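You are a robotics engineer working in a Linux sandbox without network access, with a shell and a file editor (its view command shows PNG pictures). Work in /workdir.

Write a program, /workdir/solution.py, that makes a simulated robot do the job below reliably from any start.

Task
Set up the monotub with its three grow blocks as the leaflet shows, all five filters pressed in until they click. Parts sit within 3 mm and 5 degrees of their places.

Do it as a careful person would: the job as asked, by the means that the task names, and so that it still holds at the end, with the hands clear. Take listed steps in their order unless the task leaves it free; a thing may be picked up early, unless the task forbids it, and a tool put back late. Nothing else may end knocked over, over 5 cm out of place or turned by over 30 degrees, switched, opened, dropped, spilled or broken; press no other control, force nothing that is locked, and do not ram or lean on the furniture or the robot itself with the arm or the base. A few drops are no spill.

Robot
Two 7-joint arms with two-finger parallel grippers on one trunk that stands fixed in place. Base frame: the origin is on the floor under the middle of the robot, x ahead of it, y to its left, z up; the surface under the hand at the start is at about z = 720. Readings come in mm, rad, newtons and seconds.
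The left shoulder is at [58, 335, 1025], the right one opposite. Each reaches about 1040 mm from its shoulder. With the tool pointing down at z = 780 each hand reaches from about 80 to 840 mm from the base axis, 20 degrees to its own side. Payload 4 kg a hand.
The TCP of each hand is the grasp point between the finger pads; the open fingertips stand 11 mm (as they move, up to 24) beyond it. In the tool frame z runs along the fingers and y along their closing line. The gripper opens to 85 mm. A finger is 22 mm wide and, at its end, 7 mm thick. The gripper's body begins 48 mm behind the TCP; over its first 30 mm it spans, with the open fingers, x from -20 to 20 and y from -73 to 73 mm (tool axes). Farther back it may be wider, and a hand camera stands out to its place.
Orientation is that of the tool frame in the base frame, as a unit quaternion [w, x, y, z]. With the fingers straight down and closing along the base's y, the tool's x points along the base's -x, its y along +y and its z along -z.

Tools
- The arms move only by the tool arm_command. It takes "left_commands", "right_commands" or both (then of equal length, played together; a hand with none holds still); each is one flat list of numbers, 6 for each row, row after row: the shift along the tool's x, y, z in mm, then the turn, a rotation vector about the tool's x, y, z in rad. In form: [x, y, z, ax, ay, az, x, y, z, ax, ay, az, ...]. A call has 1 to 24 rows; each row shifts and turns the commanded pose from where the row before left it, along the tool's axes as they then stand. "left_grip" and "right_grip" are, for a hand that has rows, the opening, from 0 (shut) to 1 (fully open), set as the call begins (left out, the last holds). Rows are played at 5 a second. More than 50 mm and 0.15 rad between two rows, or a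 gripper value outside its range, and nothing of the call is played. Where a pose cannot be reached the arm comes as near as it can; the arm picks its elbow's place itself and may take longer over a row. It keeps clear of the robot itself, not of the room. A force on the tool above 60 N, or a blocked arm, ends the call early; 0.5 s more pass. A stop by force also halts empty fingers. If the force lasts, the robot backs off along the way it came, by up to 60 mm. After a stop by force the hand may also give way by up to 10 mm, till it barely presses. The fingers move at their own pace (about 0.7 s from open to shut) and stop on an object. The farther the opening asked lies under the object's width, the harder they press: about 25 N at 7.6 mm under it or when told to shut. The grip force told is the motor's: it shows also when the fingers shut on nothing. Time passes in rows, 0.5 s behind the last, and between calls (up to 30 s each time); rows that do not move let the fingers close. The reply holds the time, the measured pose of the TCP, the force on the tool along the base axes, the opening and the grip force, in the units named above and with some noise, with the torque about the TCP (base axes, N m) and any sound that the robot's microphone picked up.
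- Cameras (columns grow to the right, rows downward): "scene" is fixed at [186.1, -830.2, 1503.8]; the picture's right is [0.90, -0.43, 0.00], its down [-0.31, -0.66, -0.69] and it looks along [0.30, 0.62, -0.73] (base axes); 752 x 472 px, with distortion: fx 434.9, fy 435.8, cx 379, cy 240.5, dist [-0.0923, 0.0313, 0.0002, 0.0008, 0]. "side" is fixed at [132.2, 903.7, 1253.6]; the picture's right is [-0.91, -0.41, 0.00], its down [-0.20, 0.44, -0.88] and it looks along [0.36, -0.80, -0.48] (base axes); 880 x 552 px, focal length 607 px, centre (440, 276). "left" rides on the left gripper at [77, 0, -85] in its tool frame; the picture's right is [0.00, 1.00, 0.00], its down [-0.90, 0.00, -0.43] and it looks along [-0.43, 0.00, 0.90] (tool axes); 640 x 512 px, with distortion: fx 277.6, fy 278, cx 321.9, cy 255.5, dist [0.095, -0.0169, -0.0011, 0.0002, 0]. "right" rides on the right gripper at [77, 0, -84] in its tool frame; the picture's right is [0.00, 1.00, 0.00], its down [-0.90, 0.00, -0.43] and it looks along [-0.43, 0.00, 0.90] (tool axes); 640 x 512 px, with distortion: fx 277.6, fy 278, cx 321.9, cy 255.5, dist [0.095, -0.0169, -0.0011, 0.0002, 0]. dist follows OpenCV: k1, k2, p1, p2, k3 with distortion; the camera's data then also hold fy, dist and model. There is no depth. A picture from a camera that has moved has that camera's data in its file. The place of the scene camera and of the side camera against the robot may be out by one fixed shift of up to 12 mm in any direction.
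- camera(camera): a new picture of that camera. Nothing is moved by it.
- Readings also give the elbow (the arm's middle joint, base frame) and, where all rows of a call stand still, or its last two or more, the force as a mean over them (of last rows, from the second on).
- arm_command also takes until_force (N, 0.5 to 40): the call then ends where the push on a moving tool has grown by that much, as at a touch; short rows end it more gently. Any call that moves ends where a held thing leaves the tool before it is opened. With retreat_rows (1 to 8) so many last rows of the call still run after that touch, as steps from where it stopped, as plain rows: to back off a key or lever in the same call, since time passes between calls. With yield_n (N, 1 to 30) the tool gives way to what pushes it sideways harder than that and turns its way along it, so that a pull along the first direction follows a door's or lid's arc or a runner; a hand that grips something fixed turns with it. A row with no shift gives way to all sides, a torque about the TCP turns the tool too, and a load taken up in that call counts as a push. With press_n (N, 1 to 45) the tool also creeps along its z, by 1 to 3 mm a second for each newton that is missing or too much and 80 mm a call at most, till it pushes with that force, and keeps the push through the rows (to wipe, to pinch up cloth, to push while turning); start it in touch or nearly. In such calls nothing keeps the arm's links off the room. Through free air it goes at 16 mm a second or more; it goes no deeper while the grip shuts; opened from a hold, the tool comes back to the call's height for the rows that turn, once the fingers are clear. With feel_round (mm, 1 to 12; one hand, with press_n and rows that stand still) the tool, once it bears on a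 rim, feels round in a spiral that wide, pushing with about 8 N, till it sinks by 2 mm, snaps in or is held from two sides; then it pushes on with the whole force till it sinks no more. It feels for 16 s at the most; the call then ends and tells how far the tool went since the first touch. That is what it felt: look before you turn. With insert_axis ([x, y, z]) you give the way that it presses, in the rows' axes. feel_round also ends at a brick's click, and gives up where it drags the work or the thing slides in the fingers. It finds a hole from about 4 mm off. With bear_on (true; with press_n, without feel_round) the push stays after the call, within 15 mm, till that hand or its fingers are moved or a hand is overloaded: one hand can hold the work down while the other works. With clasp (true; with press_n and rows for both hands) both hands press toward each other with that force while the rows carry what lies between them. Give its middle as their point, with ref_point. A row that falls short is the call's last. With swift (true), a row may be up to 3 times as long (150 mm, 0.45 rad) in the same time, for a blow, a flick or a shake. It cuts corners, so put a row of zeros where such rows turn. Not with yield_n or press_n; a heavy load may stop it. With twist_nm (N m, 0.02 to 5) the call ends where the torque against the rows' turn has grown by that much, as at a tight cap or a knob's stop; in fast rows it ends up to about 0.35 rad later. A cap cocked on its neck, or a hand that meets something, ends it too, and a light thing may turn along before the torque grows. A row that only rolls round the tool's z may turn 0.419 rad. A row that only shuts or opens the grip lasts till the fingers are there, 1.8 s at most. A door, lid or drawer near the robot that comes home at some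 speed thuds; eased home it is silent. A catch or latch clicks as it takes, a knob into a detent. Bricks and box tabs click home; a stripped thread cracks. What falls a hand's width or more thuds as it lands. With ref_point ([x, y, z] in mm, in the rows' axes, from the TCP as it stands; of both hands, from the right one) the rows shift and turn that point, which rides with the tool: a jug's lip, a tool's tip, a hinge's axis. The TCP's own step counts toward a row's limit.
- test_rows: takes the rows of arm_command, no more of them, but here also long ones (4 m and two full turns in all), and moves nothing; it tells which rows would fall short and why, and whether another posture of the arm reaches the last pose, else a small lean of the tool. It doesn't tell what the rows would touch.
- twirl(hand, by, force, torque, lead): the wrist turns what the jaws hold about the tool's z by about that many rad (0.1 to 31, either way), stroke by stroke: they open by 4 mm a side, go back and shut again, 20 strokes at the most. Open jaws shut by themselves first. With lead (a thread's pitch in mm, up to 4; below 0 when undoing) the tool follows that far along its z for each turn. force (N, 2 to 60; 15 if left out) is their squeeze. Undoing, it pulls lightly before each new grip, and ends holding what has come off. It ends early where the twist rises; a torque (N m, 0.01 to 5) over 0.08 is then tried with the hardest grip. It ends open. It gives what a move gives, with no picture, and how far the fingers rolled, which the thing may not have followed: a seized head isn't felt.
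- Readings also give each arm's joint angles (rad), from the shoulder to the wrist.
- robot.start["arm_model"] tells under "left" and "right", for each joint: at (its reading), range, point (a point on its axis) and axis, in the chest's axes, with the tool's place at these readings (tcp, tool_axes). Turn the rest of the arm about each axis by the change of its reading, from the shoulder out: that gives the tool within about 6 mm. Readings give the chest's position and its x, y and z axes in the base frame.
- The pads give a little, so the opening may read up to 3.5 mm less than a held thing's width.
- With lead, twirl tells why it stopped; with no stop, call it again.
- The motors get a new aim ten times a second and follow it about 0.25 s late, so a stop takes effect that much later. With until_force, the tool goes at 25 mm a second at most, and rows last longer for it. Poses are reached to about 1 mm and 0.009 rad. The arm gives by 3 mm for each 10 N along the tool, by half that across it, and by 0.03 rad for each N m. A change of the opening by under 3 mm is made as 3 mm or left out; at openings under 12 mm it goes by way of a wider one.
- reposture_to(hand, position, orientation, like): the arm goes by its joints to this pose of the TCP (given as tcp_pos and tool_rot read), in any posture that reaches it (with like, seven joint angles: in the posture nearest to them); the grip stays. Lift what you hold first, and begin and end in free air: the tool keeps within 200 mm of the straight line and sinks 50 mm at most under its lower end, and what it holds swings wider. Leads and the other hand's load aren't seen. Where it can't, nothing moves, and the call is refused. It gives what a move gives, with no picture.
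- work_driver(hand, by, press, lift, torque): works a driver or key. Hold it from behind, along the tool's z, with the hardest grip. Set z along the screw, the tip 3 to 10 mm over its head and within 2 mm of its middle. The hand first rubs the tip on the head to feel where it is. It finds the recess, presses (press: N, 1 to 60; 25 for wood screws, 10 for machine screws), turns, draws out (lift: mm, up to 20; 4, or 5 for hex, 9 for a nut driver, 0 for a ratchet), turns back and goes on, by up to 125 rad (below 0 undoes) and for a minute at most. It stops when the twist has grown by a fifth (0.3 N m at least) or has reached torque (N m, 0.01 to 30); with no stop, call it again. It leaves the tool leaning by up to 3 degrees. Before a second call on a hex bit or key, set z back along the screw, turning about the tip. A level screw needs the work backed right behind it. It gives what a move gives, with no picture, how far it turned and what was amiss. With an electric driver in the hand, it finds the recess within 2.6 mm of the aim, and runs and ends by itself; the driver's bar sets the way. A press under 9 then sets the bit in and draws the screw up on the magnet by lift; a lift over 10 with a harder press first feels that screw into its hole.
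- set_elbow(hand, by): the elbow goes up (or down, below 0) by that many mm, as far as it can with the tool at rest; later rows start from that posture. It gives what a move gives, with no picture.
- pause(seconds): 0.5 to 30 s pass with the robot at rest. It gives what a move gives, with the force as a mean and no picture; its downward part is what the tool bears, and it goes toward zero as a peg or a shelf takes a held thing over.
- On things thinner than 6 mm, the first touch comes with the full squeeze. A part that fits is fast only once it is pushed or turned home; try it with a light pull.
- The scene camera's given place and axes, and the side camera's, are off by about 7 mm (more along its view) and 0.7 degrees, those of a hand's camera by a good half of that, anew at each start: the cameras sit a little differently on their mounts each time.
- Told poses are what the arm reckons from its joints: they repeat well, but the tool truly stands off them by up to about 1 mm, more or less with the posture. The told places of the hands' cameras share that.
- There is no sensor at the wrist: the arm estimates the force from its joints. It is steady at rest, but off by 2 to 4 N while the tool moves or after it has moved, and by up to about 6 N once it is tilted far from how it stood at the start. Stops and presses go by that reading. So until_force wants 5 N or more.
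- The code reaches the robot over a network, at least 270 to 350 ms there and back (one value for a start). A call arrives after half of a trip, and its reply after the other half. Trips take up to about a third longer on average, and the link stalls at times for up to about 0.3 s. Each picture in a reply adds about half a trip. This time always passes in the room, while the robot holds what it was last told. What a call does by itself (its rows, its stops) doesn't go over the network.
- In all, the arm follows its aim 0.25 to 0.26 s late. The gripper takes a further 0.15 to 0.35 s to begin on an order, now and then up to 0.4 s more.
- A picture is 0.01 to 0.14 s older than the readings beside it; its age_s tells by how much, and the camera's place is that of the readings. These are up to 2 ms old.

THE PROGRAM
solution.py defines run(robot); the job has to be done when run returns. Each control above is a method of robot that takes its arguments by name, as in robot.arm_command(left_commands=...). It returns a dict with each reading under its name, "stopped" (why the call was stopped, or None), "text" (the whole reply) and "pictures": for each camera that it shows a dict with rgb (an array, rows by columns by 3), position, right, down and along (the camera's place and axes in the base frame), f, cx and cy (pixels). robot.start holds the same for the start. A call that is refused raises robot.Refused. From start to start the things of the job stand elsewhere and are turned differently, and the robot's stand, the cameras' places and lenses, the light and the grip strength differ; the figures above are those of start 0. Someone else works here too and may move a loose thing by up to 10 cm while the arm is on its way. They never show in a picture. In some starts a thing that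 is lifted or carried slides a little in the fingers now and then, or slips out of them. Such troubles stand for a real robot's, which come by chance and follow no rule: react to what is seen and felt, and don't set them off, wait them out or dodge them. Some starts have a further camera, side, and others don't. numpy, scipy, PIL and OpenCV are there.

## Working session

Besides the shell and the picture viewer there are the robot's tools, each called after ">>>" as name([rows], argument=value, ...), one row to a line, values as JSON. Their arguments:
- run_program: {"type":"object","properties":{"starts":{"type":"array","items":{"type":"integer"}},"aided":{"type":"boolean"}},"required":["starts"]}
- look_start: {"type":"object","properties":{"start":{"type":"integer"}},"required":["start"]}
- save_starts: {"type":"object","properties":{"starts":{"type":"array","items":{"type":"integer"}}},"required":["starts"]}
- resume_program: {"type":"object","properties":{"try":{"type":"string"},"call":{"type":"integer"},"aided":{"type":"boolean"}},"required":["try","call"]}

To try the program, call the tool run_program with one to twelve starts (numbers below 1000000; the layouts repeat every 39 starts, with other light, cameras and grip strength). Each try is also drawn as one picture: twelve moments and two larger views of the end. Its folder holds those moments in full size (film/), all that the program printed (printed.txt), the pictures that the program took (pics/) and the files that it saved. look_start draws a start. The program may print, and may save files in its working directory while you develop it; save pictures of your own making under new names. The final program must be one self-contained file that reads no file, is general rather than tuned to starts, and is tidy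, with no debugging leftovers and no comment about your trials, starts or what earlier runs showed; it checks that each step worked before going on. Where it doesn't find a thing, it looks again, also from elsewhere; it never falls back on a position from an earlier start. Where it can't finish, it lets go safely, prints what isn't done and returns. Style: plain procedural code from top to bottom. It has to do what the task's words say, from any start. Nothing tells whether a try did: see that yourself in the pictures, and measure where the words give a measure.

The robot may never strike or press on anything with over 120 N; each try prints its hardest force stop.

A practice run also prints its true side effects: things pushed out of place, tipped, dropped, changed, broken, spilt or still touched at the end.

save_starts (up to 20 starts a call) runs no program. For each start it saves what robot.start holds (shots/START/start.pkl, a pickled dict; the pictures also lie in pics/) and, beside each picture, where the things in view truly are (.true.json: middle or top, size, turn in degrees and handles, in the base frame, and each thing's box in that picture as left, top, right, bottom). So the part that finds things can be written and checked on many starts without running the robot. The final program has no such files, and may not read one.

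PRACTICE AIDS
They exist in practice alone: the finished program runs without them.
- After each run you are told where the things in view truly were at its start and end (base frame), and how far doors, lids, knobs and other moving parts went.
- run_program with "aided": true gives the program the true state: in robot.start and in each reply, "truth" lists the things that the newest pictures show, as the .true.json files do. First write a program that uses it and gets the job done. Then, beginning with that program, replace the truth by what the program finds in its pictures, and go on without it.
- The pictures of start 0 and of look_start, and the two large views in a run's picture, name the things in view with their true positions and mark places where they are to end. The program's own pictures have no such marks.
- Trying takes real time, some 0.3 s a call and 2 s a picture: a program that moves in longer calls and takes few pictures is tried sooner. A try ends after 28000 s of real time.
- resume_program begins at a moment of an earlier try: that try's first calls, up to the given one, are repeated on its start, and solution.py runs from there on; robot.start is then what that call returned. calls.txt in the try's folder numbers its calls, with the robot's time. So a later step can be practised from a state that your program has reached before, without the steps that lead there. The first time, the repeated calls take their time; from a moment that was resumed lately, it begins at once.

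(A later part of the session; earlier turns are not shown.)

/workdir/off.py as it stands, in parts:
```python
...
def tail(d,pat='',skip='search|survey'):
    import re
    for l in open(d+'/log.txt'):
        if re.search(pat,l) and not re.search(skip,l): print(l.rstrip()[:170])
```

```bash
cd /workdir; cat src/e_plan.py
```

```text
# ---------------------------------------------------------------- planning
# Each way of doing a thing has a cost, which is infinite where it cannot be done.
# A grip is a pose of the tool on a part, with the part's width between the pads.

def grips_of(width, tips, spot, yaws, pitches, rolls=(0,)):
    """The grips from above that put the fingertips at a height.

    With rolls the part may be taken askew, to reach farther: it comes straight as the fingers shut.
    """
    grips = []
    for yaw, pitch in product(yaws, pitches):
        tip, back = at(*spot, tips + 11 * abs(np.sin(np.radians(pitch)))), at(z=-fingertip(width))
        takes = [((roll / 5) ** 2, raised(tip, abs(roll) / 7) @ pointing(yaw, pitch, roll) @ back) for roll in rolls]
        grips.append(Record(cost=(pitch / 15) ** 2, width=width, tool=tip @ pointing(yaw, pitch) @ back, takes=takes))
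    return grips


def grid_grips():
    """The grips on a tab of the grid. The more the tool leans, the farther it grips from the wall it leans to."""
    return [grip for side, pitch in product((1, -1), range(9, 28, 3))
            for grip in grips_of(6, 21.5, (41.4, side * (12 - pitch)), [90 * side], [pitch], range(-24, 25, 4))]


def turning_grips(kind):
    """The grips from all sides, for a part that has fallen over."""
    grips = []
    for cost, width, line, depths in HANDLING[kind.name].pinches:
        for yaw, pitch, depth in product((0, 180), range(0, 360, 15), depths):
            tool = line @ pointing(yaw, pitch) @ at(z=depth - fingertip(width))
            if distances(carry(tool, gripper_skin(width + 8)), kind.solids).min() > 0:
                grips.append(Record(cost=cost + (8 - depth) / 2, width=width, tool=tool, takes=[(0, tool)]))
    return grips


def handling(grips, wider, looser, pinches=()):
    """A part's grips, how much wider than the part the fingers open to take it and to let it go,
    and its pinches: lines along the y axis of a frame, each with a cost, a width and depths."""
    return Record(grips=grips, wider=wider, looser=looser, pinches=pinches)


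def pinch(width, x, z):
    return [(0, width, at(x, 0, z), (8, 2, -3))]


HANDLING = {
    GRID.name: handling(grid_grips(), 24, 16),
    BLOCK.name: handling(grips_of(55, 36, (0, 0), (90,), range(-10, 31, 5), range(-12, 13, 4)), 15, 6,
                         [(abs(y) / 4, width, at(0, y, 29.75) @ across, (-8,))
                          for y in (-45, 0, 45) for width, across in ((55, rz(90)), (59.5, rx(90)))]),
    LID.name: handling(grips_of(14, 18.5, (0, 0), (90, -90), range(-15, 41, 5)), 26, 20),
    VENT.name: handling(grips_of(37, 10, (13, 0), (180, 0), range(-15, 16, 5)), 15, 13, pinch(37, 5, 18.5)),
    NOZZLE.name: handling(grips_of(30, 17, (0, 0), (0,), range(-15, 31, 5)), 20, 16, pinch(30, 0, 21)),
    GAUGE.name: handling(grips_of(50, 12.5, (0, 0), (0,), range(-10, 21, 5)), 18, 16, pinch(50, 0, 18.5)),
    FAN.name: handling(grips_of(50, 11, (0, 0), (0,), range(-10, 21, 5)), 18, 16, pinch(50, 0, 12)),
    CAP.name: handling(grips_of(49.5, 7, (0, 0), (0,), range(-10, 21, 5)), 18, 16, pinch(49.5, 0, 11.5))}
TABLETOP = [box(2000, 2000, 0, TABLE + 2)]
EXIT = 45    # how far a tool is drawn out from a grip before it goes straight up
NEARLY = 17    # how far before its seat a vent filter is lined up


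def strain(hand, *poses):
    """How awkward the worst of these tool poses is for an arm."""
    worst = 0
    for pose in poses:
        tilt, line = angle_of(-pose[2, 2]), wrist_of(pose) - SHOULDER[hand]
        twist = abs((heading(pose[:3, 0]) - heading(line) + 180) % 360 - 180)
        if tilt > 63 or not NEAREST < norm(line) < FARTHEST or twist > 150:
            return np.inf
        forearm, fingers = (heading([way[:2] @ unit(line[:2]), -way[2]])
                            for way in (wrist_of(pose) - elbow_of(hand, pose), pose[:3, 2]))
        excesses = [max(norm(line) - 680, 320 - norm(line)) / 25, (twist - 90) / 30, (tilt - 30) / 4,
                    (abs(fingers - forearm - 57) - 50) / 6]
        worst = max(worst, np.square(np.maximum(excesses, 0)).sum() + max(-SIDE[hand] * pose[1, 3], 0) / 100)
    return worst


def nearness(points, solids, room, least):
    """The cost of points coming nearer to the solids than room; they must keep a least distance."""
    gap = distances(points, solids).min(initial=1e3)
    return np.inf if gap < least else (max(room - gap, 0) / 2) ** 2


def tightness(tool, opening, solids, room=8, least=1):
    """The cost of the gripper coming nearer to the solids than it should."""
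    axis = tool @ np.array([(20, 0, -70, 1), (0, 0, -240, 1)]).T
    solids = solids[(solids @ axis).max(axis=1).min(axis=1, initial=1e3) < 140]
    return nearness(carry(tool, gripper_skin(round(opening))), solids, room, least)


def arm_points(hand, pose):
    """Points along the forearm and the gripper."""
    return np.r_[np.linspace(elbow_of(hand, pose), wrist_of(pose), 8), np.linspace(wrist_of(pose), pose[:3, 3], 8),
                 carry(pose, [(65, 0, -100)])]


def crowding(hand, pose, other):
    """The cost of an arm coming near the other one, whose tool is at the pose other."""
    gap = norm(arm_points(hand, pose)[:, None] - arm_points(OTHER[hand], other), axis=2).min()
    return np.inf if gap < 125 else (max(220 - gap, 0) / 30) ** 2


def cheapest(ways, further=lambda way: 0):
    """Of ways that have a cost the one that costs least with its further cost added, or None."""
    best = None
    for way in sorted(ways, key=lambda way: way.cost):
        if way.cost >= (best.cost if best else np.inf):
            break
        way.cost += further(way)
        if way.cost < (best.cost if best else np.inf):
            best = way
    return best


def plan_exit(tool, pads, opening, load=np.zeros((0, 3))):
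    """The best way to draw a tool and the points of its load out along the pads of a grip, so far that they can go
    straight up. It slants where they lie under something that juts out of the tub."""
    solids = solids_of(company(KIT.tub))

    def further(way):
        return max(tightness(shifted(tool, length * way.outward), opening, some)
                   + nearness(load + length * way.outward, some, 4, -4)
                   for length, some in ((15, solids), (30, solids), (EXIT, shadows(solids))))
    return cheapest([Record(cost=(slant / 20) ** 2, outward=way_out(pads, slant)) for slant in range(-60, 61, 20)],
                    further)


def plan_take(hand, thing, pose, grip):
    """The best way to take a thing at a pose with a grip. The fingers may just brush a loose neighbour."""
    placed = company(KIT.tub)
    firm, loose = np.r_[solids_of(placed), TABLETOP], solids_of(KIT.things, thing, *placed)
    ways = []
    for like, (cost, tool) in product(thing.kind.likenesses, grip.takes):
        cost += strain(hand, pose @ like @ tool, raised(pose @ like @ tool, 30))
        cost += 100 * (pose @ like @ grip.tool)[2, 1] ** 2
        ways += [Record(cost=cost + more, like=like, tool=like @ tool, opening=grip.width + wider)
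                 for more, wider in ((0, HANDLING[thing.kind.name].wider), (6, 6)) if grip.width > 20 or not more]

    def further(way):
        tool = pose @ way.tool
        cost = tightness(tool, way.opening, firm) + tightness(tool, way.opening, loose, least=-4)
        way.exit = cost < np.inf and plan_exit(tool, pose @ way.like @ grip.tool, way.opening,
                                               carry(pose, thing.kind.edges[:, 0]))
        return cost + way.exit.cost if way.exit else np.inf
    return cheapest(ways, further)


def plan_brace(hand, vent, pusher):
    """The best way for a hand to pinch a wall of the tub while the other pushes at a vent."""
    end = rz(heading(vent[:3, 0]))
    line = (inv(end) @ vent)[1, 3]
    spots = [(-143.5, y, 90, 0) for y in (-45, 0, 45)]
    spots += [(x, y, 0, 4) for x in (-100, -50, 0) for y in (-98.5, 98.5)]
    ways = []
    for x, y, yaw, cost in spots:
        for grip in grips_of(3, 114, (x, y), (yaw, yaw + 180), range(-20, 41, 10)):
            tool = KIT.tub.pose @ end @ grip.tool
            ways.append(Record(cost=cost + grip.cost + ((y - line) / 45) ** 2 + strain(hand, tool, raised(tool, 40)),
                               tool=end @ grip.tool))
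    solids = solids_of(KIT.things, KIT.tub)
    return cheapest(ways, lambda way: crowding(hand, KIT.tub.pose @ way.tool, pusher)
                    + tightness(KIT.tub.pose @ way.tool, 25, solids))


def parting(pose, tool, opening):
    """Where a tool that has set a block down leaning goes once it is open: so far outward that its
    inner fingertip has pushed the block, which slips inward as it comes upright, back to its pose."""
    local = inv(pose) @ tool
    side = np.sign(local[0, 2])
    tips = carry(local, [(x, y * opening / 2, fingertip(opening)) for x in (-11, 11) for y in (-1, 1)])
    return pose @ at(side * (-27.8 - np.sort(side * tips[:, 0])[1])) @ local


def plan_put(hand, thing, seats, grip, width):
    """The best way to bring a thing, with the tool at the pose grip on it, to one of some seats."""
    solids = np.r_[solids_of(KIT.things, thing), TABLETOP]
    ways = []
    for seat, like in product(seats, thing.kind.likenesses):
        local = seat.local @ seat.lean @ like
        tool = seat.base.pose @ local @ grip
        opening = width + max(HANDLING[thing.kind.name].looser, 10 * (seat.base is KIT.table))
        ways.append(Record(cost=seat.cost + strain(hand, tool, raised(tool, seat.entry)),
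                           seat=seat, local=local, opening=opening))

    def further(way):
        tool = way.seat.base.pose @ way.local @ grip
        if way.seat.by_wall:
            tool = parting(place_of(way.seat), tool, way.opening)
        cost = tightness(tool, way.opening, solids, 6)
        if thing.kind is VENT and way.seat.base is KIT.tub:
            stretch = norm(wrist_of(shifted(tool, NEARLY * place_of(way.seat)[:3, 0])) - SHOULDER[hand]) - FARTHEST
            way.brace = stretch < 5 and plan_brace(OTHER[hand], way.seat.local, tool)
            cost += way.brace.cost + (max(stretch + 12, 0) / 4) ** 2 if way.brace else np.inf
        return cost
    return cheapest(ways, further)


def plan_pull(thing, seats):
    """A way to pull the tub a little nearer, if a vent is almost out of reach and nothing lies in the way, or None."""
    shift = -30 * place_of(seats[0])[:3, 0]
    loose = np.concatenate([carry(other.pose, other.kind.edges[:, 0]) for other in loose_ones()])
    if shift[0] > -20 or distances(loose - shift, solids_of([KIT.tub])).min() < 20:
        return None
    for hand, grip in product(HANDS, HANDLING[VENT.name].grips):
        put = plan_put(hand, thing, seats, grip.tool, grip.width)
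        if put and put.cost < 18:
            return None
    braces = {hand: plan_brace(hand, seats[0].local, PARKED[OTHER[hand]]) for hand in HANDS}
    return cheapest(Record(cost=way.cost, hand=hand, tool=way.tool, shift=shift) for hand, way in braces.items() if way)


def plan_move(thing, pose, seats, grips=None):
    """The best way to bring a thing from a pose to one of some seats with one grip, unlike those that failed."""
    def further(way):
        way.take = plan_take(way.hand, thing, pose, way.grip)
        way.put = way.take and plan_put(way.hand, thing, seats, way.grip.tool, way.grip.width)
        if not way.put:
            return np.inf
        likenesses = [apart(tool, pose @ way.take.tool)[1] < 8 for hand, tool in thing.failed if hand == way.hand]
        return way.take.cost + way.put.cost + 4 * len(likenesses) + 8 * sum(likenesses)
    return cheapest([Record(cost=grip.cost, hand=hand, grip=grip, thing=thing)
                     for hand, grip in product(HANDS, grips or HANDLING[thing.kind.name].grips)], further)


def seat_of(base, local, entry, cost=0.0, lean=np.eye(4), by_wall=False):
    """A place on a base, which a part comes down to from the height entry, leaning if need be."""
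    return Record(base=base, local=local, entry=entry, cost=cost, lean=lean, by_wall=by_wall)


def place_of(seat):
    return seat.base.pose @ seat.local


def block_seats(grid, pocket):
    """A block's seat. Next to the tub's wall the block leans inward, to leave room for the hand."""
    local = inv(grid.pose) @ halfway(KIT.tub.pose @ pocket, grid.pose @ raised(pocket, -4))
    side = np.sign(pocket[0, 3])
    if not side:
        return [seat_of(grid, local, 125)]
    return [seat_of(grid, local, 125, lean / 3, about((-24 * side, 0, 4), ry(-lean * side)), True)
            for lean in range(6, 14)]


def vent_seats(vent):
    """A filter's seat, also with the filter rolled about its stem, which lets the arm lean sideways."""
    return [seat_of(KIT.tub, vent, 40, 2 * abs(roll), about(VENT.middle, rx(roll))) for roll in (0, -20, 20)]


def free_seats(thing, attitude=np.eye(4)):
    """Seats for a thing on the bare table among the other things, those handy for both arms first."""
    solids = solids_of(KIT.things, thing)
    points = carry(attitude, thing.kind.edges[:, 0] - thing.kind.middle)
    lean = at(z=-points[:, 2].min()) @ attitude @ at(*-thing.kind.middle)
    body = np.concatenate([points[::3] * (share, share, 0) + 2 * UP for share in (1, 0.7, 0.4)])
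    upright = tilt_of(attitude) < 1
    places = product(range(340, 781, 40), range(-600, 601, 40))
    for x, y in sorted(places, key=lambda place: np.hypot(place[0] - 58, abs(place[1]) + 335)):
        for yaw in range(0, max(thing.kind.period, 1) if upright else 360, 30):
            points = carry(at(x, y, TABLE) @ rz(yaw), body)
            if distances(points, KIT.area).max() < 0 and distances(points, solids).min() > (20 if upright else 35):
                yield seat_of(KIT.table, at(x, y) @ rz(yaw), 15, np.hypot(x - 58, abs(y) + 335) / 50, lean)


def plan_relay(thing, seats):
    """A way to a free seat from which the thing can be brought on, or None."""
    ways = []
    for seat in islice(free_seats(thing), 150):
        way = plan_move(thing, thing.pose, [seat])
        onward = way and plan_move(thing, place_of(seat), seats)
        if onward:
            way.cost += onward.cost
            ways.append(way)
        if len(ways) == 5:
            break
    return cheapest(ways)


def plan_turn(thing):
    """A way to set a fallen thing down upright, or so far over that it tips upright; failing that,
    on its side or at least in a handier place."""
    grips = [grip for grip in turning_grips(thing.kind)
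             if any(plan_take(hand, thing, thing.pose, grip) for hand in HANDS)]
    leans = (0, 33, -33, 90, -90, 125, -125) if thing.kind is BLOCK else (0, 75, -75, 90, -90)
    for attitude in [ry(lean) for lean in leans] + [rx(90), rx(-90), ry(180)]:
        way = grips and plan_move(thing, thing.pose, list(islice(free_seats(thing, attitude), 100)), grips)
        if way:
            return way
    return None


def plan_step(things, seats):
    """The best way to bring one of some things to a seat, or else a step nearer to it."""
    ways = [plan_move(thing, thing.pose, seats) for thing in things]
    way = cheapest(filter(None, ways), lambda way: apart(way.thing.pose, place_of(way.put.seat))[0] / 30)
    for thing in things:
        way = way or (tilt_of(thing.pose) < 45 and plan_relay(thing, seats)) or plan_turn(thing)
    return way


def cells_of(points):
    return np.int32(np.clip(points[:, :2] / 10 + (0, 100), 0, 199))


def terrain(floor, *but):
    """The heights of what stands on the table, widened by a margin, in cells of 10 mm.

    Behind the kit, where the leaflet leans, they rise as well.
    """
    behind = KIT.area[0, KIT.area[0, :, 0] > 0.3]
    beyond = (np.mgrid[0:2000:10, -1000:1000:10].transpose(1, 2, 0) @ behind[:, :2].T + behind[:, 3]).max(axis=2)
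    heights = np.float32(TABLE + np.clip(1.4 * (beyond - 40), floor, 270))
    for thing in KIT.things:
        if not any(thing is other for other in but):
            points = carry(thing.pose, thing.kind.edges[:, 0])
            outline = cv2.convexHull(cells_of(points)[:, ::-1].copy())
            heights = np.maximum(heights, cv2.fillConvexPoly(0 * heights, outline, points[:, 2].max()))
    return cv2.dilate(heights, np.ones((7, 7)))


def headroom(heights, points):
    """How far the points stand above the terrain, less a margin."""
    return (points[:, 2] - heights[tuple(cells_of(points).T)]).min() - 22


def plan_detour(hand, pose, load, step):
    """A path that brings the points of a load to a pose, round small things that it would knock away if it fell."""
    big = [thing for thing in KIT.things if thing.placed or thing.kind.radius > 50 or not known(thing)]
    small = terrain(0, BOT.held[hand], *big) > TABLE
    direct = path_through(hand, [pose], step)
    aside = unit(np.cross(UP, (pose - direct[0])[:3, 3]))
    paths = [direct]
    for offset in range(-240, 241, 60):
        via = shifted(direct[len(direct) // 2], offset * aside)
        if strain(hand, via) < 10 and distances(via[None, :3, 3], KIT.area)[0] < -60:
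            paths.append(path_through(hand, [via, pose], step))
    return min(paths, key=lambda path: sum(1 + 4 * small[tuple(cells_of(carry(some, load)).T)].any() for some in path))


def posts_for(hand, target, place, heights):
    """The ways for a hand to have its camera at or above a place, with a target well in view."""
    posts = []
    for yaw, pitch in product(range(0, 360, 30), range(-30, 46, 15)):
        tool = viewpoint(place, yaw, pitch)
        tool = raised(tool, max(-headroom(heights, carry(tool, gripper_skin(OPEN)[::7])), 0))
        x, y, z = unit(carry(inv(tool @ MOUNT), target))
        if z > 0.85 and y < 0.1:
            posts.append(Record(cost=strain(hand, tool) + (x / 0.2) ** 2 + (y / 0.2 + 0.5) ** 2, hand=hand, tool=tool))
    return posts
```

```bash
cd /workdir; sed -n 1,330p src/f_act.py
```

```text
# ---------------------------------------------------------------- getting about

PARKED = {hand: at(380, 500 * SIDE[hand], 1020) @ pointing(180) for hand in HANDS}


def follow(hand):
    """Lets what a hand holds go along with it, and checks that it is still held."""
    thing = BOT.held[hand]
    if thing:
        thing.pose = BOT.tool[hand] @ inv(thing.grip)
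        if width_of(hand) < thing.width - 4 or 'left the tool' in str(BOT.reply['stopped']):
            BOT.held[hand] = None
            lose(thing)
            expect(False, f'the {thing.kind.name} slipped out of the fingers')


def go(hand, *poses, **options):
    ended = move({hand: poses}, **options)
    follow(hand)
    return ended


def creep(hand, *poses, step=5.0, force=8):
    """Moves slowly and stops at a touch. Tells whether the hand got to the last pose."""
    go(hand, *poses, step=step, until_force=force)
    return apart(BOT.tool[hand], poses[-1])[0] < 3


def close_in(hand, pose):
    """Corrects the place of a hand that is nearly at a pose till it is there."""
    for _ in range(4):
        distance, angle = apart(BOT.tool[hand], pose)
        if distance < 0.7 and angle < 0.4:
            return
        go(hand, pose, step=3)


def load_of(hand):
    """Points of what a hand holds, in the tool frame."""
    thing = BOT.held[hand]
    return carry(inv(thing.grip), thing.kind.edges[:, 0]) if thing else np.zeros((0, 3))


def drawn_out(hand, tool):
    """Where a hand goes from a pose to come clear of what it is at."""
    way = plan_exit(tool, tool, width_of(hand), carry(tool, load_of(hand)))
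    return shifted(tool, EXIT * (way.outward if way else way_out(tool)))


def rise(hand, height):
    """Draws a hand out along its fingers and then straight up to a height."""
    clear = drawn_out(hand, BOT.tool[hand])
    go(hand, clear, step=15)
    go(hand, raised(clear, max(height - clear[2, 3], 0)))


def flipped(hand):
    """Whether the shoulder or the wrist of an arm has turned over, so that a joint may soon run into its end."""
    joints = np.array(BOT.reply[hand + '_joint angles'])
    return joints[[1, 5]].min() < -0.3 or np.abs(joints[[0, 2, 4]]).max() > 2.5


def unflip(hand):
    """Brings an arm that has flipped back to its usual posture, high above the table."""
    if flipped(hand):
        note('UNFLIP', hand, np.round(BOT.reply[hand + '_joint angles'], 2))  #D
        rise(hand, 1080)
        pose = raised(PARKED[hand], 60)
        try:
            keep(BOT.robot.reposture_to(hand=hand, position=pose[:3, 3].tolist(), like=[0, 0.4, 0, 1.5, 0, 1.3, 0],
                                        orientation=np.roll(Rotation.from_matrix(pose[:3, :3]).as_quat(), 1).tolist()))
        except BOT.robot.Refused:
            note('REFUSED')  #D
            go(hand, pose)
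        follow(hand)


def route(hand, pose, step, opening):
    """Poses that lead to a pose over whatever is in between, with a load no higher than it has to be."""
    thing = BOT.held[hand]
    points = np.r_[gripper_skin(round(max(width_of(hand), opening or 0)))[::3], load_of(hand)]
    heights = terrain(0 if thing and all(map(known, KIT.things)) else 130, thing)
    path = plan_detour(hand, pose, load_of(hand), step) if thing else path_through(hand, [pose], step)
    places = np.array([some[:3, 3] for some in path])
    needs = places[:, 2] - [headroom(heights, carry(some, points)) for some in path]
    needs[[0, -1]] = np.maximum(needs, places[:, 2])[[0, -1]]
    levels = (needs - 1.3 * norm(places[:, None, :2] - places[:, :2], axis=2)).max(axis=1)
    return [raised(some, level - some[2, 3]) for some, level in zip(path, levels)]


def travel(hand, pose, opening=None):
    """Goes to a pose, slowly with a load. Tells whether the arm reaches it."""
    step = 25 if BOT.held[hand] else 40
    for _ in range(2):
        unflip(hand)
        way = route(hand, pose, step, opening) if max(apart(BOT.tool[hand], pose)) > 12 else []
        expect(go(hand, *way, pose, step=1.25 * step - 1, opening=opening), 'the way was blocked')
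        distance, angle = apart(BOT.tool[hand], within_reach(hand, pose))
        if distance < 8 and angle < 3:
            return True
        note('SHORT', hand, round(distance), round(angle), np.round(BOT.reply[hand + '_joint angles'], 2))  #D
    return False


def reach(hand, pose, opening=None):
    expect(travel(hand, pose, opening), f'the {hand} arm falls short')


def park(hand):
    if apart(BOT.tool[hand], PARKED[hand])[0] > 20:
        travel(hand, PARKED[hand], OPEN)


# ---------------------------------------------------------------- looking over the table

def tour():
    """Pictures of the whole table from above, each time from other places."""
    shift = np.array([(0, 0, 0), (-70, 60, -30), (50, -40, 20)][KIT.tours % 3])
    KIT.tours += 1
    views = []
    for hand in HANDS:
        unflip(hand)
        if BOT.tool[hand][2, 3] < 980:
            park(hand)
    for place, pitch in (((560, 480, 1150), 5), ((720, 270, 1150), 30)):
        move({hand: [viewpoint((place + shift) * (1, SIDE[hand], 1), 180, pitch)] for hand in HANDS}, opening=OPEN)
        views += [look(hand) for hand in HANDS]
    for hand in HANDS:
        post = viewpoint(((560, 90, 1170) + shift) * (1, SIDE[hand], 1), 90 * SIDE[hand], 20)
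        move({hand: [post], OTHER[hand]: [PARKED[OTHER[hand]]]})
        views.append(look(hand))
    return views


def views_round(place, radius):
    """Close pictures, from four sides, of something at a place."""
    views, distance, heights = [], 70 + 0.85 * radius, terrain(130)
    for side in spokes(4, 0.5):
        eye = place + distance * np.r_[side, 1.5]
        post = cheapest([post for hand in HANDS for post in posts_for(hand, place, eye, heights)],
                        lambda post: 5 * (views != [] and post.hand != views[-1].hand))
        if post:
            park(OTHER[post.hand])
            travel(post.hand, post.tool, OPEN)
            views.append(look(post.hand))
    return views


def examine(thing, overview):
    """Finds a thing that may have fallen, wherever and however it lies."""
    for place in sightings(thing, overview):
        views = views_round(place, thing.kind.radius)
        result = len(views) > 1 and fit_fallen(thing, views, place)
        if result and result.share > thing.kind.sure - 0.12:
            settle(thing, result.pose)
            if tilt_of(thing.pose) < 5 and thing.pose[2, 3] < TABLE + 3:
                thing.pose = at(*thing.pose[:2, 3], TABLE) @ rz(heading(thing.pose[:3, 0]))
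            thing.examined = True
            note('EXAMINED', thing.kind.name, show(thing.pose), round(result.share, 2))  #D
            return


def find_all(views, things):
    """Finds things again, or anew where they stand upright. Loose ones that are not found are lost."""
    for thing in things:
        if not (known(thing) and locate(thing, views)):
            result = search(thing, views, *WHOLE_TABLE)
            if result:
                settle(thing, result.pose)
            elif not thing.placed:
                lose(thing)


def survey():
    """Looks for everything on the table again, closely for the things that are in doubt or not found."""
    views = tour()
    for thing in loose_ones():
        if thing.doubtful:
            lose(thing)
    find_all(views, [KIT.top] + list(filter(known, loose_ones())))
    for thing in loose_ones():
        if not known(thing):
            examine(thing, views)
        thing.doubtful = False


def first_survey():
    """Calibrates the hand cameras on the fingers and the things, and finds the things."""
    views = [view_of(hand, BOT.robot.start['pictures'][hand]) for hand in HANDS] + tour()
    for view in views[2:4]:
        find_pads(view)
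    calibrate(views, [], (3, 2, 2, 1.5))
    for some in (KIT.things[:3], KIT.things[3:]):
        find_all(views, some)
        calibrate(views, list(filter(known, KIT.things)), (4, 3, 2, 2, 1.5))
    for _ in range(2):
        if not all(map(known, KIT.things)):
            more = tour()
            find_all(more, [thing for thing in KIT.things if not known(thing)])
            views += more
    expect(known(KIT.tub), 'the tub cannot be found')
    found = list(filter(known, KIT.things))
    feet = np.concatenate([carry(thing.pose, thing.kind.edges[:, 0])[:, :2] for thing in found])
    KIT.area = np.insert(ConvexHull(feet).equations, 2, 0, axis=1)[None]
    patterns = [speckles(thing.pose, views, solids_of(found, thing)) for thing in found if thing.kind is BLOCK]
    KIT.speckles = [pattern for pattern in patterns if pattern is not None]
    note('survey', [(t.kind.name, show(t.pose)) for t in KIT.things], [show(inv(MOUNT) @ BOT.mount[h]) for h in HANDS])  #D


def stays(thing, view):
    """Finds a thing again, from higher up if need be. Tells whether it still is where it was."""
    hand, before = view.hand, thing.pose
    sure = locate(thing, [view]) > thing.kind.sure
    if not sure:
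        rise(hand, 1080)
        least = 0 if thing.placed or thing.examined else thing.kind.sure
        expect(locate(thing, [look(hand)]) > least, f'the {thing.kind.name} is not as it was')
    distance, angle = apart(before, thing.pose)
    if distance > 8 or (angle > 6 and thing.kind.period):
        return False
    if not sure:
        go(hand, drawn_out(hand, view.tool))
        creep(hand, view.tool)
    return True


def watch(hand):
    """A picture of the tub's rim, best from a corner, past the big part that the other hand holds over it."""
    posts, heights, target = [], terrain(130), carry(KIT.tub.pose, (0, 0, 60))
    for side in spokes(24):
        for post in posts_for(hand, target, carry(KIT.tub.pose, (*300 * side, 290)), heights):
            post.cost += 12 * (side[0] ** 2 - side[1] ** 2) ** 2
            posts.append(post)
    post = cheapest(posts, lambda post: crowding(hand, post.tool, BOT.tool[OTHER[hand]]))
    expect(post, 'there is no place to watch the tub from')
    travel(hand, post.tool, OPEN)
    return look(hand)


# ---------------------------------------------------------------- taking and putting

def take(way):
    """Takes a thing as planned, looking at it on the way down. Tells False if it has been moved."""
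    hand, thing, grip, outward = way.hand, way.thing, way.grip, way.take.exit.outward
    note('take', thing.kind.name, hand, tool_angles(hand, thing.pose @ way.take.tool).round(), round(way.cost, 1), way.take.opening)  #D
    park(OTHER[hand])
    reach(hand, shifted(thing.pose @ way.take.tool, EXIT * outward + 65 * UP), way.take.opening)
    if not stays(thing, look(hand)):
        return False
    go(hand, shifted(thing.pose @ way.take.tool, EXIT * outward), step=20, rest=2)
    if not stays(thing, look(hand)):
        return False
    arrived = creep(hand, thing.pose @ way.take.tool)
    if not stays(thing, look(hand)):
        rise(hand, 0)
        return False
    expect(arrived, f'something is in the way at the {thing.kind.name}')
    excess = set_grip(hand, grip.width - 12) - grip.width
    note('width', width_of(hand))  #D
    expect(-3.6 < excess < {GRID.name: 12, BLOCK.name: 5}.get(thing.kind.name, 3), f'the fingers missed the {thing.kind.name}')
    in_wall = thing.kind is VENT and any(apart(KIT.tub.pose @ vent, thing.pose)[0] < 25 for vent in VENTS)
    outward = thing.pose[:3, 0] if in_wall else outward
    thing.grip, thing.width, BOT.held[hand] = grip.tool, grip.width, thing
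    go(hand, shifted(BOT.tool[hand], EXIT * outward), step=8)
    expect(find_in_hand(thing, look(hand)), f'the {thing.kind.name} cannot be made out in the fingers')
    return True


def let_go(hand, way):
    """Opens a hand and draws it up, clear of what it held."""
    BOT.held[hand] = None
    set_grip(hand, way.opening)
    if way.seat.by_wall:
        target = parting(place_of(way.seat), BOT.tool[hand], width_of(hand))
        for _ in range(3):
            go(hand, halfway(BOT.tool[hand], target), step=1.5)
        go(hand, target, step=1)
    go(hand, shifted(BOT.tool[hand], 40 * way_out(BOT.tool[hand])), step=10)


def set_aside(hand, seats):
    """Sets the held thing down on the table, feeling for it. Tells whether its pose is sure."""
    thing = BOT.held[hand]
    way = plan_put(hand, thing, seats, thing.grip, thing.width)
    expect(way, f'there is no room to set the {thing.kind.name} down')
    goal = KIT.table.pose @ way.local
    note('aside', show(goal), tool_angles(hand, goal @ thing.grip).round(), round(way.cost, 1))  #D
    reach(hand, raised(goal, 35) @ thing.grip)
    seen = find_in_hand(thing, look(hand))
    arrived = creep(hand, goal @ thing.grip, step=3)
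    let_go(hand, way)
    thing.pose = goal
    return seen and arrived and tilt_of(way.seat.lean) < 1


def aim(hand, seats, offset):
    """Brings the held thing to an offset from the best of its seats, and looks at both. Returns the way."""
    thing = BOT.held[hand]
    big = thing.kind.radius > 100
    for _ in range(4):
        way = plan_put(hand, thing, seats, thing.grip, thing.width)
        expect(way, f'the {thing.kind.name} cannot be put in its place as it is held')
        held = place_of(way.seat) @ offset @ inv(way.seat.local) @ way.local
        reach(hand, raised(held, way.seat.entry + 20) @ thing.grip)
        view, tub, grip = look(hand), KIT.tub.pose, thing.grip
        still = stays(KIT.top, watch(OTHER[hand]) if big else view)
        expect(find_in_hand(thing, view), f'the {thing.kind.name} cannot be made out in the fingers')
        follow(hand)
        if still and apart(grip, thing.grip)[1] < 3:
            if big and apart(tub, KIT.tub.pose)[0] < 2.5:
                settle(KIT.tub, halfway(tub, KIT.tub.pose))
            note('put', thing.kind.name, tool_angles(hand, way.seat.base.pose @ way.local @ thing.grip).round(), round(way.cost, 1))  #D
            return way
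        park(OTHER[hand])
    raise Setback('things do not keep still')


def lower(hand, goal, entry):
    """Lowers the held thing from the height entry to a pose. Tells whether it got there."""
    thing = BOT.held[hand]
    if entry > 50:
        go(hand, raised(goal, entry) @ thing.grip, step=10)
        if not creep(hand, raised(goal, 20) @ thing.grip):
            return False
        find_in_hand(thing, look(hand))
        entry = 16
    go(hand, raised(goal, entry) @ thing.grip, step=10)
    close_in(hand, raised(goal, entry) @ thing.grip)
    if creep(hand, raised(goal, 2.5) @ thing.grip, step=3) and not BOT.reply['stopped']:
        close_in(hand, raised(goal, 2.5) @ thing.grip)
```

```bash
cd /workdir; sed -n 331,620p src/f_act.py; cat devlog.py
```

```text
        creep(hand, goal @ thing.grip, step=1)
    note('lowered', show(inv(goal) @ thing.pose), force_on(hand))  #D
    return thing.pose[2, 3] - goal[2, 3] < 3.5


def press(shifts):
    """Pushes on in small steps till there is a click, then eases off. Tells whether it clicked."""
    hand = list(shifts)[0]
    before, steps = force_on(hand), 0

    def push():
        return (before - force_on(hand)) @ unit(shifts[hand])
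    while 'snap' not in BOT.heard and steps < 18 and push() < 34:
        nudge(shifts)
        steps += 1
    note('pressed', steps, BOT.heard, [force_on(h) for h in shifts])  #D
    while push() > 2 and steps > 0:
        back = min(max(int(push() / 5), 1), steps)
        nudge({name: -back * shift for name, shift in shifts.items()})
        steps -= back
    follow(hand)
    return 'snap' in BOT.heard


def put_in(hand, seats):
    """Lowers the held thing into one of its seats; the fan filter is pressed home."""
    thing = BOT.held[hand]
    for _ in range(3):
        way = aim(hand, seats, at())
        goal, BOT.heard = way.seat.base.pose @ way.local, ''
        if thing.kind is CAP:
            done = thing.clicked = lower(hand, raised(goal, 2.5), way.seat.entry) and press({hand: -1.2 * UP})
        else:
            done = lower(hand, goal, way.seat.entry)
        if done:
            let_go(hand, way)
            thing.pose = place_of(way.seat)
            return
        go(hand, raised(goal, way.seat.entry) @ thing.grip, step=12)
    expect(False, f'the {thing.kind.name} does not go into its place')


def brace(hand, grip):
    """Pinches a wall of the tub. Tells False if the tub has been moved."""
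    reach(hand, raised(KIT.tub.pose @ grip, 60), 30)
    if not stays(KIT.tub, look(hand)):
        return False
    expect(creep(hand, raised(KIT.tub.pose @ grip, 35), KIT.tub.pose @ grip), 'something is in the way at the wall')
    expect(0.8 < set_grip(hand, 0) < 6, 'the fingers missed the wall')
    return True


def unbrace(hand):
    set_grip(hand, width_of(hand) + 18)
    rise(hand, 0)
    park(hand)


def pull_tub(way):
    """Pulls the tub along the table by one of its walls."""
    note('PULL', way.hand, way.shift.round())  #D
    park(OTHER[way.hand])
    if brace(way.hand, way.tool):
        KIT.pulled, before = True, BOT.tool[way.hand]
        creep(way.hand, shifted(before, way.shift), step=2, force=25)
        settle(KIT.tub, shifted(KIT.tub.pose, (BOT.tool[way.hand] - before)[:3, 3] * (1, 1, 0)))
        expect(locate(KIT.tub, [look(way.hand)]), 'the tub is not where it was pulled')
        unbrace(way.hand)


def enter_vent(hand, goal):
    """Brings the held filter's stem into a vent and presses it home. Tells whether it clicked."""
    thing, outward = BOT.held[hand], goal[:3, 0]
    before, nearly, home = (shifted(goal, gap * outward) @ thing.grip for gap in (NEARLY + 12, NEARLY, 1))
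    go(hand, raised(before, 60), step=20)
    expect(creep(hand, before, nearly) or creep(hand, nearly), 'something is in the way at the vent')
    go(hand, nearly)
    BOT.heard = ''
    creep(hand, home, step=1.5)
    note('entered', show(inv(goal) @ thing.pose), force_on(hand))  #D
    if (thing.pose - goal)[:3, 3] @ outward > 5:
        send({hand: []}, 4, press_n=10, feel_round=4, insert_axis=(-outward @ BOT.tool[hand][:3, :3]).tolist())
        follow(hand)
        note('felt', show(inv(goal) @ thing.pose), force_on(hand), BOT.reply['text'][:300])  #D
    if (thing.pose - goal)[:3, 3] @ outward < 5 and press({hand: -1.2 * outward, OTHER[hand]: 1.2 * outward}):
        return True
    creep(hand, shifted(BOT.tool[hand], 35 * outward), step=3, force=20)
    return (thing.pose - goal)[:3, 3] @ outward < 12


def push_in(hand, seats):
    """Pushes the held filter into a vent till it clicks, while the other hand holds the tub."""
    thing, helper = BOT.held[hand], OTHER[hand]
    for _ in range(3):
        way = aim(hand, seats, at(55) if thing.grip[0, 0] < 0 else at(10, 0, 45))
        if not brace(helper, way.brace.tool):
            park(helper)
            continue
        view = look(hand)
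        expect(locate(KIT.tub, [view]) and find_in_hand(thing, view), 'the filter or its vent cannot be seen')
        goal = KIT.tub.pose @ way.local
        thing.clicked = enter_vent(hand, goal)
        if thing.clicked:
            BOT.held[hand], thing.pose = None, goal
            set_grip(hand, way.opening)
            go(hand, shifted(BOT.tool[hand], 12 * goal[:3, 0]), step=12)
        go(hand, raised(shifted(goal, 40 * goal[:3, 0]), 30) @ thing.grip, step=12)
        unbrace(helper)
        if thing.clicked:
            return
    expect(False, 'the vent filter does not click')


def look_at_seat(hand, thing):
    """Measures a thing that has been let go in its seat, and what it sits on."""
    go(hand, raised(BOT.tool[hand], 125 if thing.kind.radius > 50 else 25), opening=OPEN)
    view, before = look(hand), KIT.top.pose
    if thing.kind is not LID:
        expect(locate(KIT.top, [view]), 'the tub is not where it was')
    if thing.kind is BLOCK:
        KIT.grid.pose = fit_thing(KIT.grid, KIT.grid.pose, [view]).pose
        note('GRID', show(inv(KIT.tub.pose) @ KIT.grid.pose))  #D
    pose = KIT.top.pose @ inv(before) @ thing.pose
    result = fit_thing(thing, pose, [view], PERCHED)
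    note('SITS', thing.kind.name, show(inv(pose) @ result.pose), round(result.share, 2), result.count)  #D
    expect(result.share > thing.kind.sure - 0.1, f'the {thing.kind.name} is not where it was put')
    if thing.kind is not VENT and abs(result.pose - pose)[2, 3] < 4.5 and tilt_of(result.pose) < 4:
        result = fit_thing(thing, pose, [view])
        note('LEVEL', thing.kind.name, show(inv(pose) @ result.pose), round(result.share, 2), result.count)  #D
    thing.pose = result.pose


def seated(thing, seat):
    """Whether a thing is in a seat. A filter must have clicked, and then sits fast."""
    kind, error = thing.kind, inv(place_of(seat)) @ likest(thing.kind, thing.pose, place_of(seat))
    shift = carry(error, kind.middle) - kind.middle
    if thing.placed or kind is VENT or kind is CAP:
        return (thing.placed or thing.clicked) and norm(shift) < 6
    askew = apart(error, at())[1] if kind.period else tilt_of(error)
    return norm(shift[:2]) < {GRID.name: 1.9, BLOCK.name: 2.4}.get(kind.name, 4) and abs(shift[2]) < 3 and askew < 3.5


# ---------------------------------------------------------------- the job

def free_hands():
    """Takes the empty hands out of the way, and sets down what the others hold."""
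    for hand in HANDS:
        if not BOT.held[hand] and apart(BOT.tool[hand], PARKED[hand])[0] > 20:
            set_grip(hand, width_of(hand) + 16)
            rise(hand, 1000)
            park(hand)
    for hand in HANDS:
        if BOT.held[hand]:
            thing = BOT.held[hand]
            lying = [attitude for attitude in (at(), ry(90), ry(-90), rx(90), rx(-90), ry(180))
                     if max((attitude @ like @ inv(thing.pose))[2, 2] for like in thing.kind.likenesses) > 0.6]
            set_aside(hand, [seat for attitude in lying for seat in islice(free_seats(thing, attitude), 300)])


def sitter(kind, seats):
    """The part of a kind that is in one of some seats, and from now on counts as placed, or None."""
    for thing, seat in product(KIT.things, seats):
        if thing.kind is kind and seated(thing, seat):
            thing.pose, thing.placed = likest(kind, thing.pose, place_of(seat)), True
            return thing
    return None


def bring(kind, seats):
    """Brings a part of a kind into one of some seats, or does what is needed before that."""
    things = loose_ones(kind)
    pull = things and kind is VENT and not KIT.pulled and plan_pull(things[0], seats)
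    if pull:
        pull_tub(pull)
        return
    way = plan_step(things, seats)
    expect(way, f'no {kind.name} is found that can be brought to its place')
    hand, thing, tool = way.hand, way.thing, way.thing.pose @ way.take.tool
    try:
        if not take(way):
            return
        if way.put.seat.base is KIT.table:
            thing.doubtful = not set_aside(hand, [way.put.seat])
            return
        (push_in if kind is VENT else put_in)(hand, seats)
        look_at_seat(hand, thing)
    except Setback:
        thing.doubtful = True
        thing.failed += [(hand, tool)] if known(thing) else []
        raise


def install(kind, seats):
    """Sees to it that a part of a kind is in one of some seats, trying again where something goes wrong."""
    upset = False
    for _ in range(12):
        try:
            if upset or any(thing.doubtful for thing in loose_ones()):
                free_hands()
                survey()
            upset = False
            if not sitter(kind, seats):
                bring(kind, seats)
            if sitter(kind, seats):
                return sitter(kind, seats)
        except Setback as setback:
            print(f'Looking again, as {setback}.')
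            upset = True
    raise Setback(f'the {kind.name} could not be put in its place')


def blocks_stay():
    """Looks into the tub. Tells whether its blocks are still in their seats; those that are not count as loose."""
    target, heights = carry(KIT.tub.pose, (0, 0, 70)), terrain(130)
    post = cheapest(post for hand in HANDS for post in posts_for(hand, target, target + (-40, 0, 280), heights))
    if post:
        park(OTHER[post.hand])
        travel(post.hand, post.tool, OPEN)
        view = look(post.hand)
        locate(KIT.tub, [view])
        for block in [thing for thing in KIT.things if thing.kind is BLOCK]:
            result = fit_thing(block, block.pose, [view], PERCHED)
            distance, angle = apart(block.pose, result.pose)
            note('CHECK', show(inv(block.pose) @ result.pose), round(result.share, 2), result.count)  #D
            block.doubtful = result.share < BLOCK.sure - 0.15 or distance > 5 or angle > 4
            block.placed = not block.doubtful
    return all(thing.placed for thing in KIT.things if thing.kind is BLOCK)


def fill_tub():
    """The steps before the lid. The first block nudges the grid, so it goes where the grid is off toward."""
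    grid = install(GRID, [seat_of(KIT.tub, at(0.5, 0, 4), 135)])
    side = 1 if (inv(KIT.tub.pose) @ grid.pose)[0, 3] > 0 else -1
    for x in (82.5 * side, -82.5 * side, 0):
        install(BLOCK, block_seats(grid, at(x, 0, 12)))
    for vent in sorted(VENTS, key=lambda vent: -(KIT.tub.pose @ vent)[0, 3]):
        install(VENT, vent_seats(vent))


def assemble():
    """The steps of the leaflet, in its order."""
    fill_tub()
    if not blocks_stay():
        fill_tub()
    KIT.top = install(LID, [seat_of(KIT.tub, at(z=120) @ rz(yaw), 18) for yaw in (0, 180)])
    install(NOZZLE, [seat_of(KIT.top, at(*NOZZLE_HOLE, 5), 22)])
    install(GAUGE, [seat_of(KIT.top, at(*GAUGE_HOLE, 6), 22)])
    fan = install(FAN, [seat_of(KIT.top, at(*FAN_HOLE, 14), 18)])
    install(CAP, [seat_of(fan, at(z=18), 16)])


def clear_away():
    """Leaves the hands empty and out of the way. A thing that finds no room is set down where it is."""
    try:
        free_hands()
    except Setback:
        for hand in HANDS:
            if BOT.held[hand]:
                move({hand: [raised(BOT.tool[hand], TABLE - BOT.tool[hand][2, 3])]}, step=5, until_force=6)
                set_grip(hand, width_of(hand) + 16)
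                move({hand: [raised(BOT.tool[hand], 120)]})


def begin(robot):
    BOT.robot, BOT.tool, BOT.heard = robot, {}, ''
    BOT.gain = {hand: np.ones(3) for hand in HANDS}
    BOT.mount = {hand: MOUNT for hand in HANDS}
    BOT.held = {hand: None for hand in HANDS}
    keep(robot.start)
    KIT.things = [Record(kind=kind, pose=at(550, 0, -2000), placed=kind is TUB, clicked=False, doubtful=False,
                         examined=False, failed=[]) for kind in PARTS]
    KIT.tub, KIT.top, KIT.grid = KIT.things[0], KIT.things[0], KIT.things[2]
    KIT.table = Record(pose=at(z=TABLE))
    KIT.area, KIT.tours, KIT.pulled = np.array([[(1, 0, 0, -900)]]), 0, False


def run(robot):
    begin(robot)
    try:
        first_survey()
        assemble()
    except Setback as setback:
        print(f'Stopping, as {setback}.')
    clear_away()
    undone = [thing.kind.name for thing in loose_ones()]
    print('Not in place: ' + ', '.join(undone) + '.' if undone else 'The monotub is set up.')


# ---- development logging (not part of the final program) ----
_run = run
import warnings; warnings.filterwarnings('ignore', message='Gimbal')
_LOG = []
_OUT = []
def show(T):
    return '(%.1f %.1f %.1f | %.1f %.1f %.1f)' % (*T[:3, 3], *Rotation.from_matrix(T[:3, :3]).as_euler('xyz', degrees=True))
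def note(*a):
    if not _OUT: _OUT.append(open('log.txt', 'w', buffering=1))
    print(len(_LOG) - 1, 't%.0f' % BOT.reply['t'], *[str(x).replace('np.float64', '') for x in a], file=_OUT[0])
def run(robot):
    import pickle, traceback, time
    log = _LOG
    del log[:]
    def strip(r):
        d = {k: v for k, v in r.items() if k != 'pictures'}
        d['pictures'] = {c: {a: b for a, b in p.items() if a != 'rgb'} for c, p in r.get('pictures', {}).items()}
        if hasattr(KIT, 'things'):
            d['state'] = ([(t.kind.name, t.pose.copy(), t.placed) for t in KIT.things], dict(BOT.mount))
        return d
    class W:
        Refused = robot.Refused
        start = robot.start
        def __getattr__(self, name):
            f = getattr(robot, name)
            def g(**kw):
                try:
                    r = f(**kw)
                except robot.Refused as e:
                    log.append((name, kw, {'refused': str(e), 'pictures': {}}))
                    raise
                log.append((name, kw, strip(r)))
                if r.get('truth'): globals()['TRUTH'] = r['truth']
                if r.get('heard') and r['heard'] != 'snap': note('HEARD', r['heard'])
                return r
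            return g
    log.append(('start', {}, strip(robot.start)))
    globals()['TRUTH'] = robot.start.get('truth')
    try:
        _run(W())
        if robot.start.get('truth'):
            for c in ('scene', 'side'):
                try: W().camera(camera=c)
                except robot.Refused: pass
    except Exception:
        print(traceback.format_exc()[-200:]); note(traceback.format_exc())
    finally:
        print('cpu', round(time.process_time(), 1), 'calls', len(log) - 1)
        pickle.dump(log, open('log.pkl', 'wb'))
```

```bash
cd /workdir; grep -H -E "entered|felt|pressed" runs/023_start*/log.txt | cut -c1-260 | sed 's/runs\/023_//; s/\/log.txt//' | grep -B1 -A1 felt
```

```text
start19:318 t693 entered (6.1 -0.1 -0.7 | -0.1 -0.4 0.2) [-2.4  0.4  1.1]
start19:319 t697 felt (-3.5 -2.4 0.0 | -0.1 -1.6 0.2) [-3.2  1.3 -0.6] t: 696.9
start19:330 t711 pressed 11 snap [array([-10.9,  12.1,   3.1]), array([  7.7, -13. ,   0.9])]
--
start32:287 t610 entered (7.8 -0.7 -0.5 | -0.0 -0.4 0.1) [1.5 2.1 0.1]
start32:288 t613 felt (-0.4 0.5 -0.2 | 0.1 -0.6 0.1) [1.2 4.4 0.7] t: 613.2
start32:299 t628 pressed 11 snap [array([-1. , 21.8,  3.4]), array([ -2.5, -18.2,   3.9])]
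--
start35:198 t442 entered (7.2 -0.3 -0.6 | -0.2 0.0 0.1) [0.7 1.4 1.5]
start35:199 t460 felt (-4.2 4.0 -0.1 | 4.1 -0.9 0.0) [ 7.7  2.7 -1.8] t: 460.4
start35:204 t466 pressed 5 snap [array([16.9,  0.6, -2.5]), array([-17.2,  -0.4,   3.9])]
--
start37:148 t356 entered (5.2 -0.5 -0.9 | -0.0 0.0 0.2) [-2.8 -0.8 -2.4]
start37:149 t374 felt (-4.5 0.2 -0.5 | 2.9 -1.1 -0.3) [ 7.5 -3.4 -8.1] t: 374.3
start37:153 t380 pressed 4 snap [array([ 14.5,  -6.1, -10.8]), array([-13.3,   7.7,   5.5])]
--
start38:369 t825 entered (6.2 -0.2 -0.1 | 0.2 -0.1 -0.0) [ 1.2  1.6 -1.6]
start38:370 t843 felt (-2.5 3.2 3.3 | 2.7 -1.0 0.1) [ -2.7  -6.6 -10.8] t: 843.0
start38:376 t851 pressed 6 snap [array([ -1.5, -16.3,  -9.8]), array([-1.9, 17.8,  2.3])]
```

```bash
cd /workdir; grep -h -E "entered" runs/023_start*/log.txt runs/022_start*/log.txt | cut -c1-120 | head -90; cat tmp/calls.py
```

```text
146 t326 entered (1.3 -0.3 -0.1 | 0.0 -0.0 0.1) [ 0.   2.2 -0.5]
196 t415 entered (1.7 -0.2 0.0 | -0.2 -0.3 -0.2) [ 0.   0.2 -2.3]
244 t509 entered (0.9 0.0 0.2 | 0.1 -0.0 -0.1) [-2.5 -2.2 -1.3]
288 t596 entered (2.7 0.0 -0.7 | -0.2 -0.5 -0.0) [-1.3 -1.  -1.9]
214 t507 entered (1.4 -0.6 0.1 | 0.1 0.1 -0.1) [ 0.4 -1.7 -0.3]
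269 t601 entered (1.3 0.2 0.2 | -0.0 -0.3 0.0) [-1.3 -4.5 -1.3]
318 t693 entered (6.1 -0.1 -0.7 | -0.1 -0.4 0.2) [-2.4  0.4  1.1]
156 t354 entered (1.7 0.0 -0.3 | -0.1 0.1 -0.0) [2.4 2.9 1.2]
199 t446 entered (1.8 0.3 -0.2 | -0.2 -0.3 0.2) [ 3.6 -0.1 -0.1]
242 t533 entered (1.7 -0.1 -0.6 | 0.1 -0.2 0.0) [-2.4  2.5  1.7]
286 t623 entered (1.1 -0.5 0.0 | 0.1 -0.4 0.0) [-3.9 -1.1 -2.2]
148 t328 entered (1.2 -0.4 -0.2 | -0.0 -0.4 -0.1) [-0.6  1.5  1.2]
194 t423 entered (1.5 -0.1 -0.6 | 0.0 -0.0 -0.2) [-0.7 -2.7  1. ]
237 t512 entered (1.5 -0.2 0.1 | 0.0 -0.0 -0.1) [-1.3  1.8  1.7]
278 t594 entered (1.1 0.5 -0.6 | -0.2 0.3 -0.1) [-0.7 -2.4 -1.2]
141 t317 entered (1.8 0.5 0.1 | -0.2 0.0 0.1) [-1.  -0.9  0.1]
188 t407 entered (1.2 0.5 -0.1 | -0.2 0.1 0.0) [-1.   3.4 -1.2]
232 t494 entered (2.3 -0.1 -0.3 | 0.1 0.2 -0.2) [-1.2 -4.5 -3.7]
275 t578 entered (1.0 0.2 0.5 | 0.4 -0.1 -0.0) [-1.5  3.8  1.9]
147 t334 entered (1.4 0.1 -0.5 | 0.0 0.1 0.0) [0.8 1.1 0. ]
197 t433 entered (1.2 0.1 -0.2 | 0.1 -0.2 0.2) [-0.5 -1.7 -2.5]
248 t527 entered (1.4 0.6 -0.6 | 0.5 -0.1 0.0) [-0.1  2.9 -1.1]
298 t621 entered (1.5 0.0 0.0 | -0.2 0.2 -0.2) [-2.3 -1.   0.3]
145 t330 entered (1.3 -0.0 0.1 | 0.1 0.2 -0.3) [-1.  -1.9 -2.9]
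193 t427 entered (1.1 -0.4 0.0 | 0.1 -0.2 0.0) [1.5 2.  1.2]
241 t520 entered (1.8 -0.1 -0.6 | -0.3 -0.1 0.1) [-0.9 -0.9 -2.5]
287 t610 entered (7.8 -0.7 -0.5 | -0.0 -0.4 0.1) [1.5 2.1 0.1]
198 t442 entered (7.2 -0.3 -0.6 | -0.2 0.0 0.1) [0.7 1.4 1.5]
237 t541 entered (1.6 0.0 -0.2 | 0.0 -0.1 -0.1) [-0.2 -0.4 -2. ]
280 t633 entered (1.9 0.1 -0.2 | 0.1 -0.2 -0.1) [-0.5  2.5 -1.5]
325 t723 entered (1.5 0.0 0.1 | 0.2 -0.2 -0.3) [-1.6  0.7 -4.4]
148 t356 entered (5.2 -0.5 -0.9 | -0.0 0.0 0.2) [-2.8 -0.8 -2.4]
188 t459 entered (1.8 -0.0 -0.5 | -0.2 -0.0 0.3) [-0.2 -0.1  0.2]
230 t549 entered (1.5 0.3 0.4 | 0.2 0.1 0.0) [-3.2  1.6  0.8]
272 t633 entered (1.4 0.2 0.2 | 0.2 -0.0 -0.1) [-0.3  2.8  2. ]
275 t647 entered (1.1 -0.0 -0.2 | 0.1 -0.0 0.1) [ 1.  -0.9 -2.9]
323 t738 entered (1.9 -0.4 -0.4 | 0.2 -0.1 0.1) [-1.   1.5  0.9]
369 t825 entered (6.2 -0.2 -0.1 | 0.2 -0.1 -0.0) [ 1.2  1.6 -1.6]
410 t922 entered (1.1 0.5 -0.3 | 0.1 0.2 0.0) [ 0.1  1.5 -0.1]
import sys,pickle,numpy as np
np.set_printoptions(precision=2,suppress=True,linewidth=220)
d,a,b=sys.argv[1],int(sys.argv[2]),int(sys.argv[3])
log=pickle.load(open('runs/'+d+'/log.pkl','rb'))
for n in range(a,b+1):
    nm,kw,r=log[n]
    for h in ('left','right'):
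        if h+'_commands' in kw:
            c=np.array(kw[h+'_commands']).reshape(-1,6)
            t=r['text']
            i=t.find('short'); 
            print(n,h[0],len(c),'t',r['t'],r[h+'_tcp_pos'],np.array(r[h+'_joint angles']),r[h+'_elbow'],r[h+'_contact_force'],r[h+'_grip_width'],'|',t.split('\n')[0][:int(sys.argv[4]) if len(sys.argv)>4 else 150])
```

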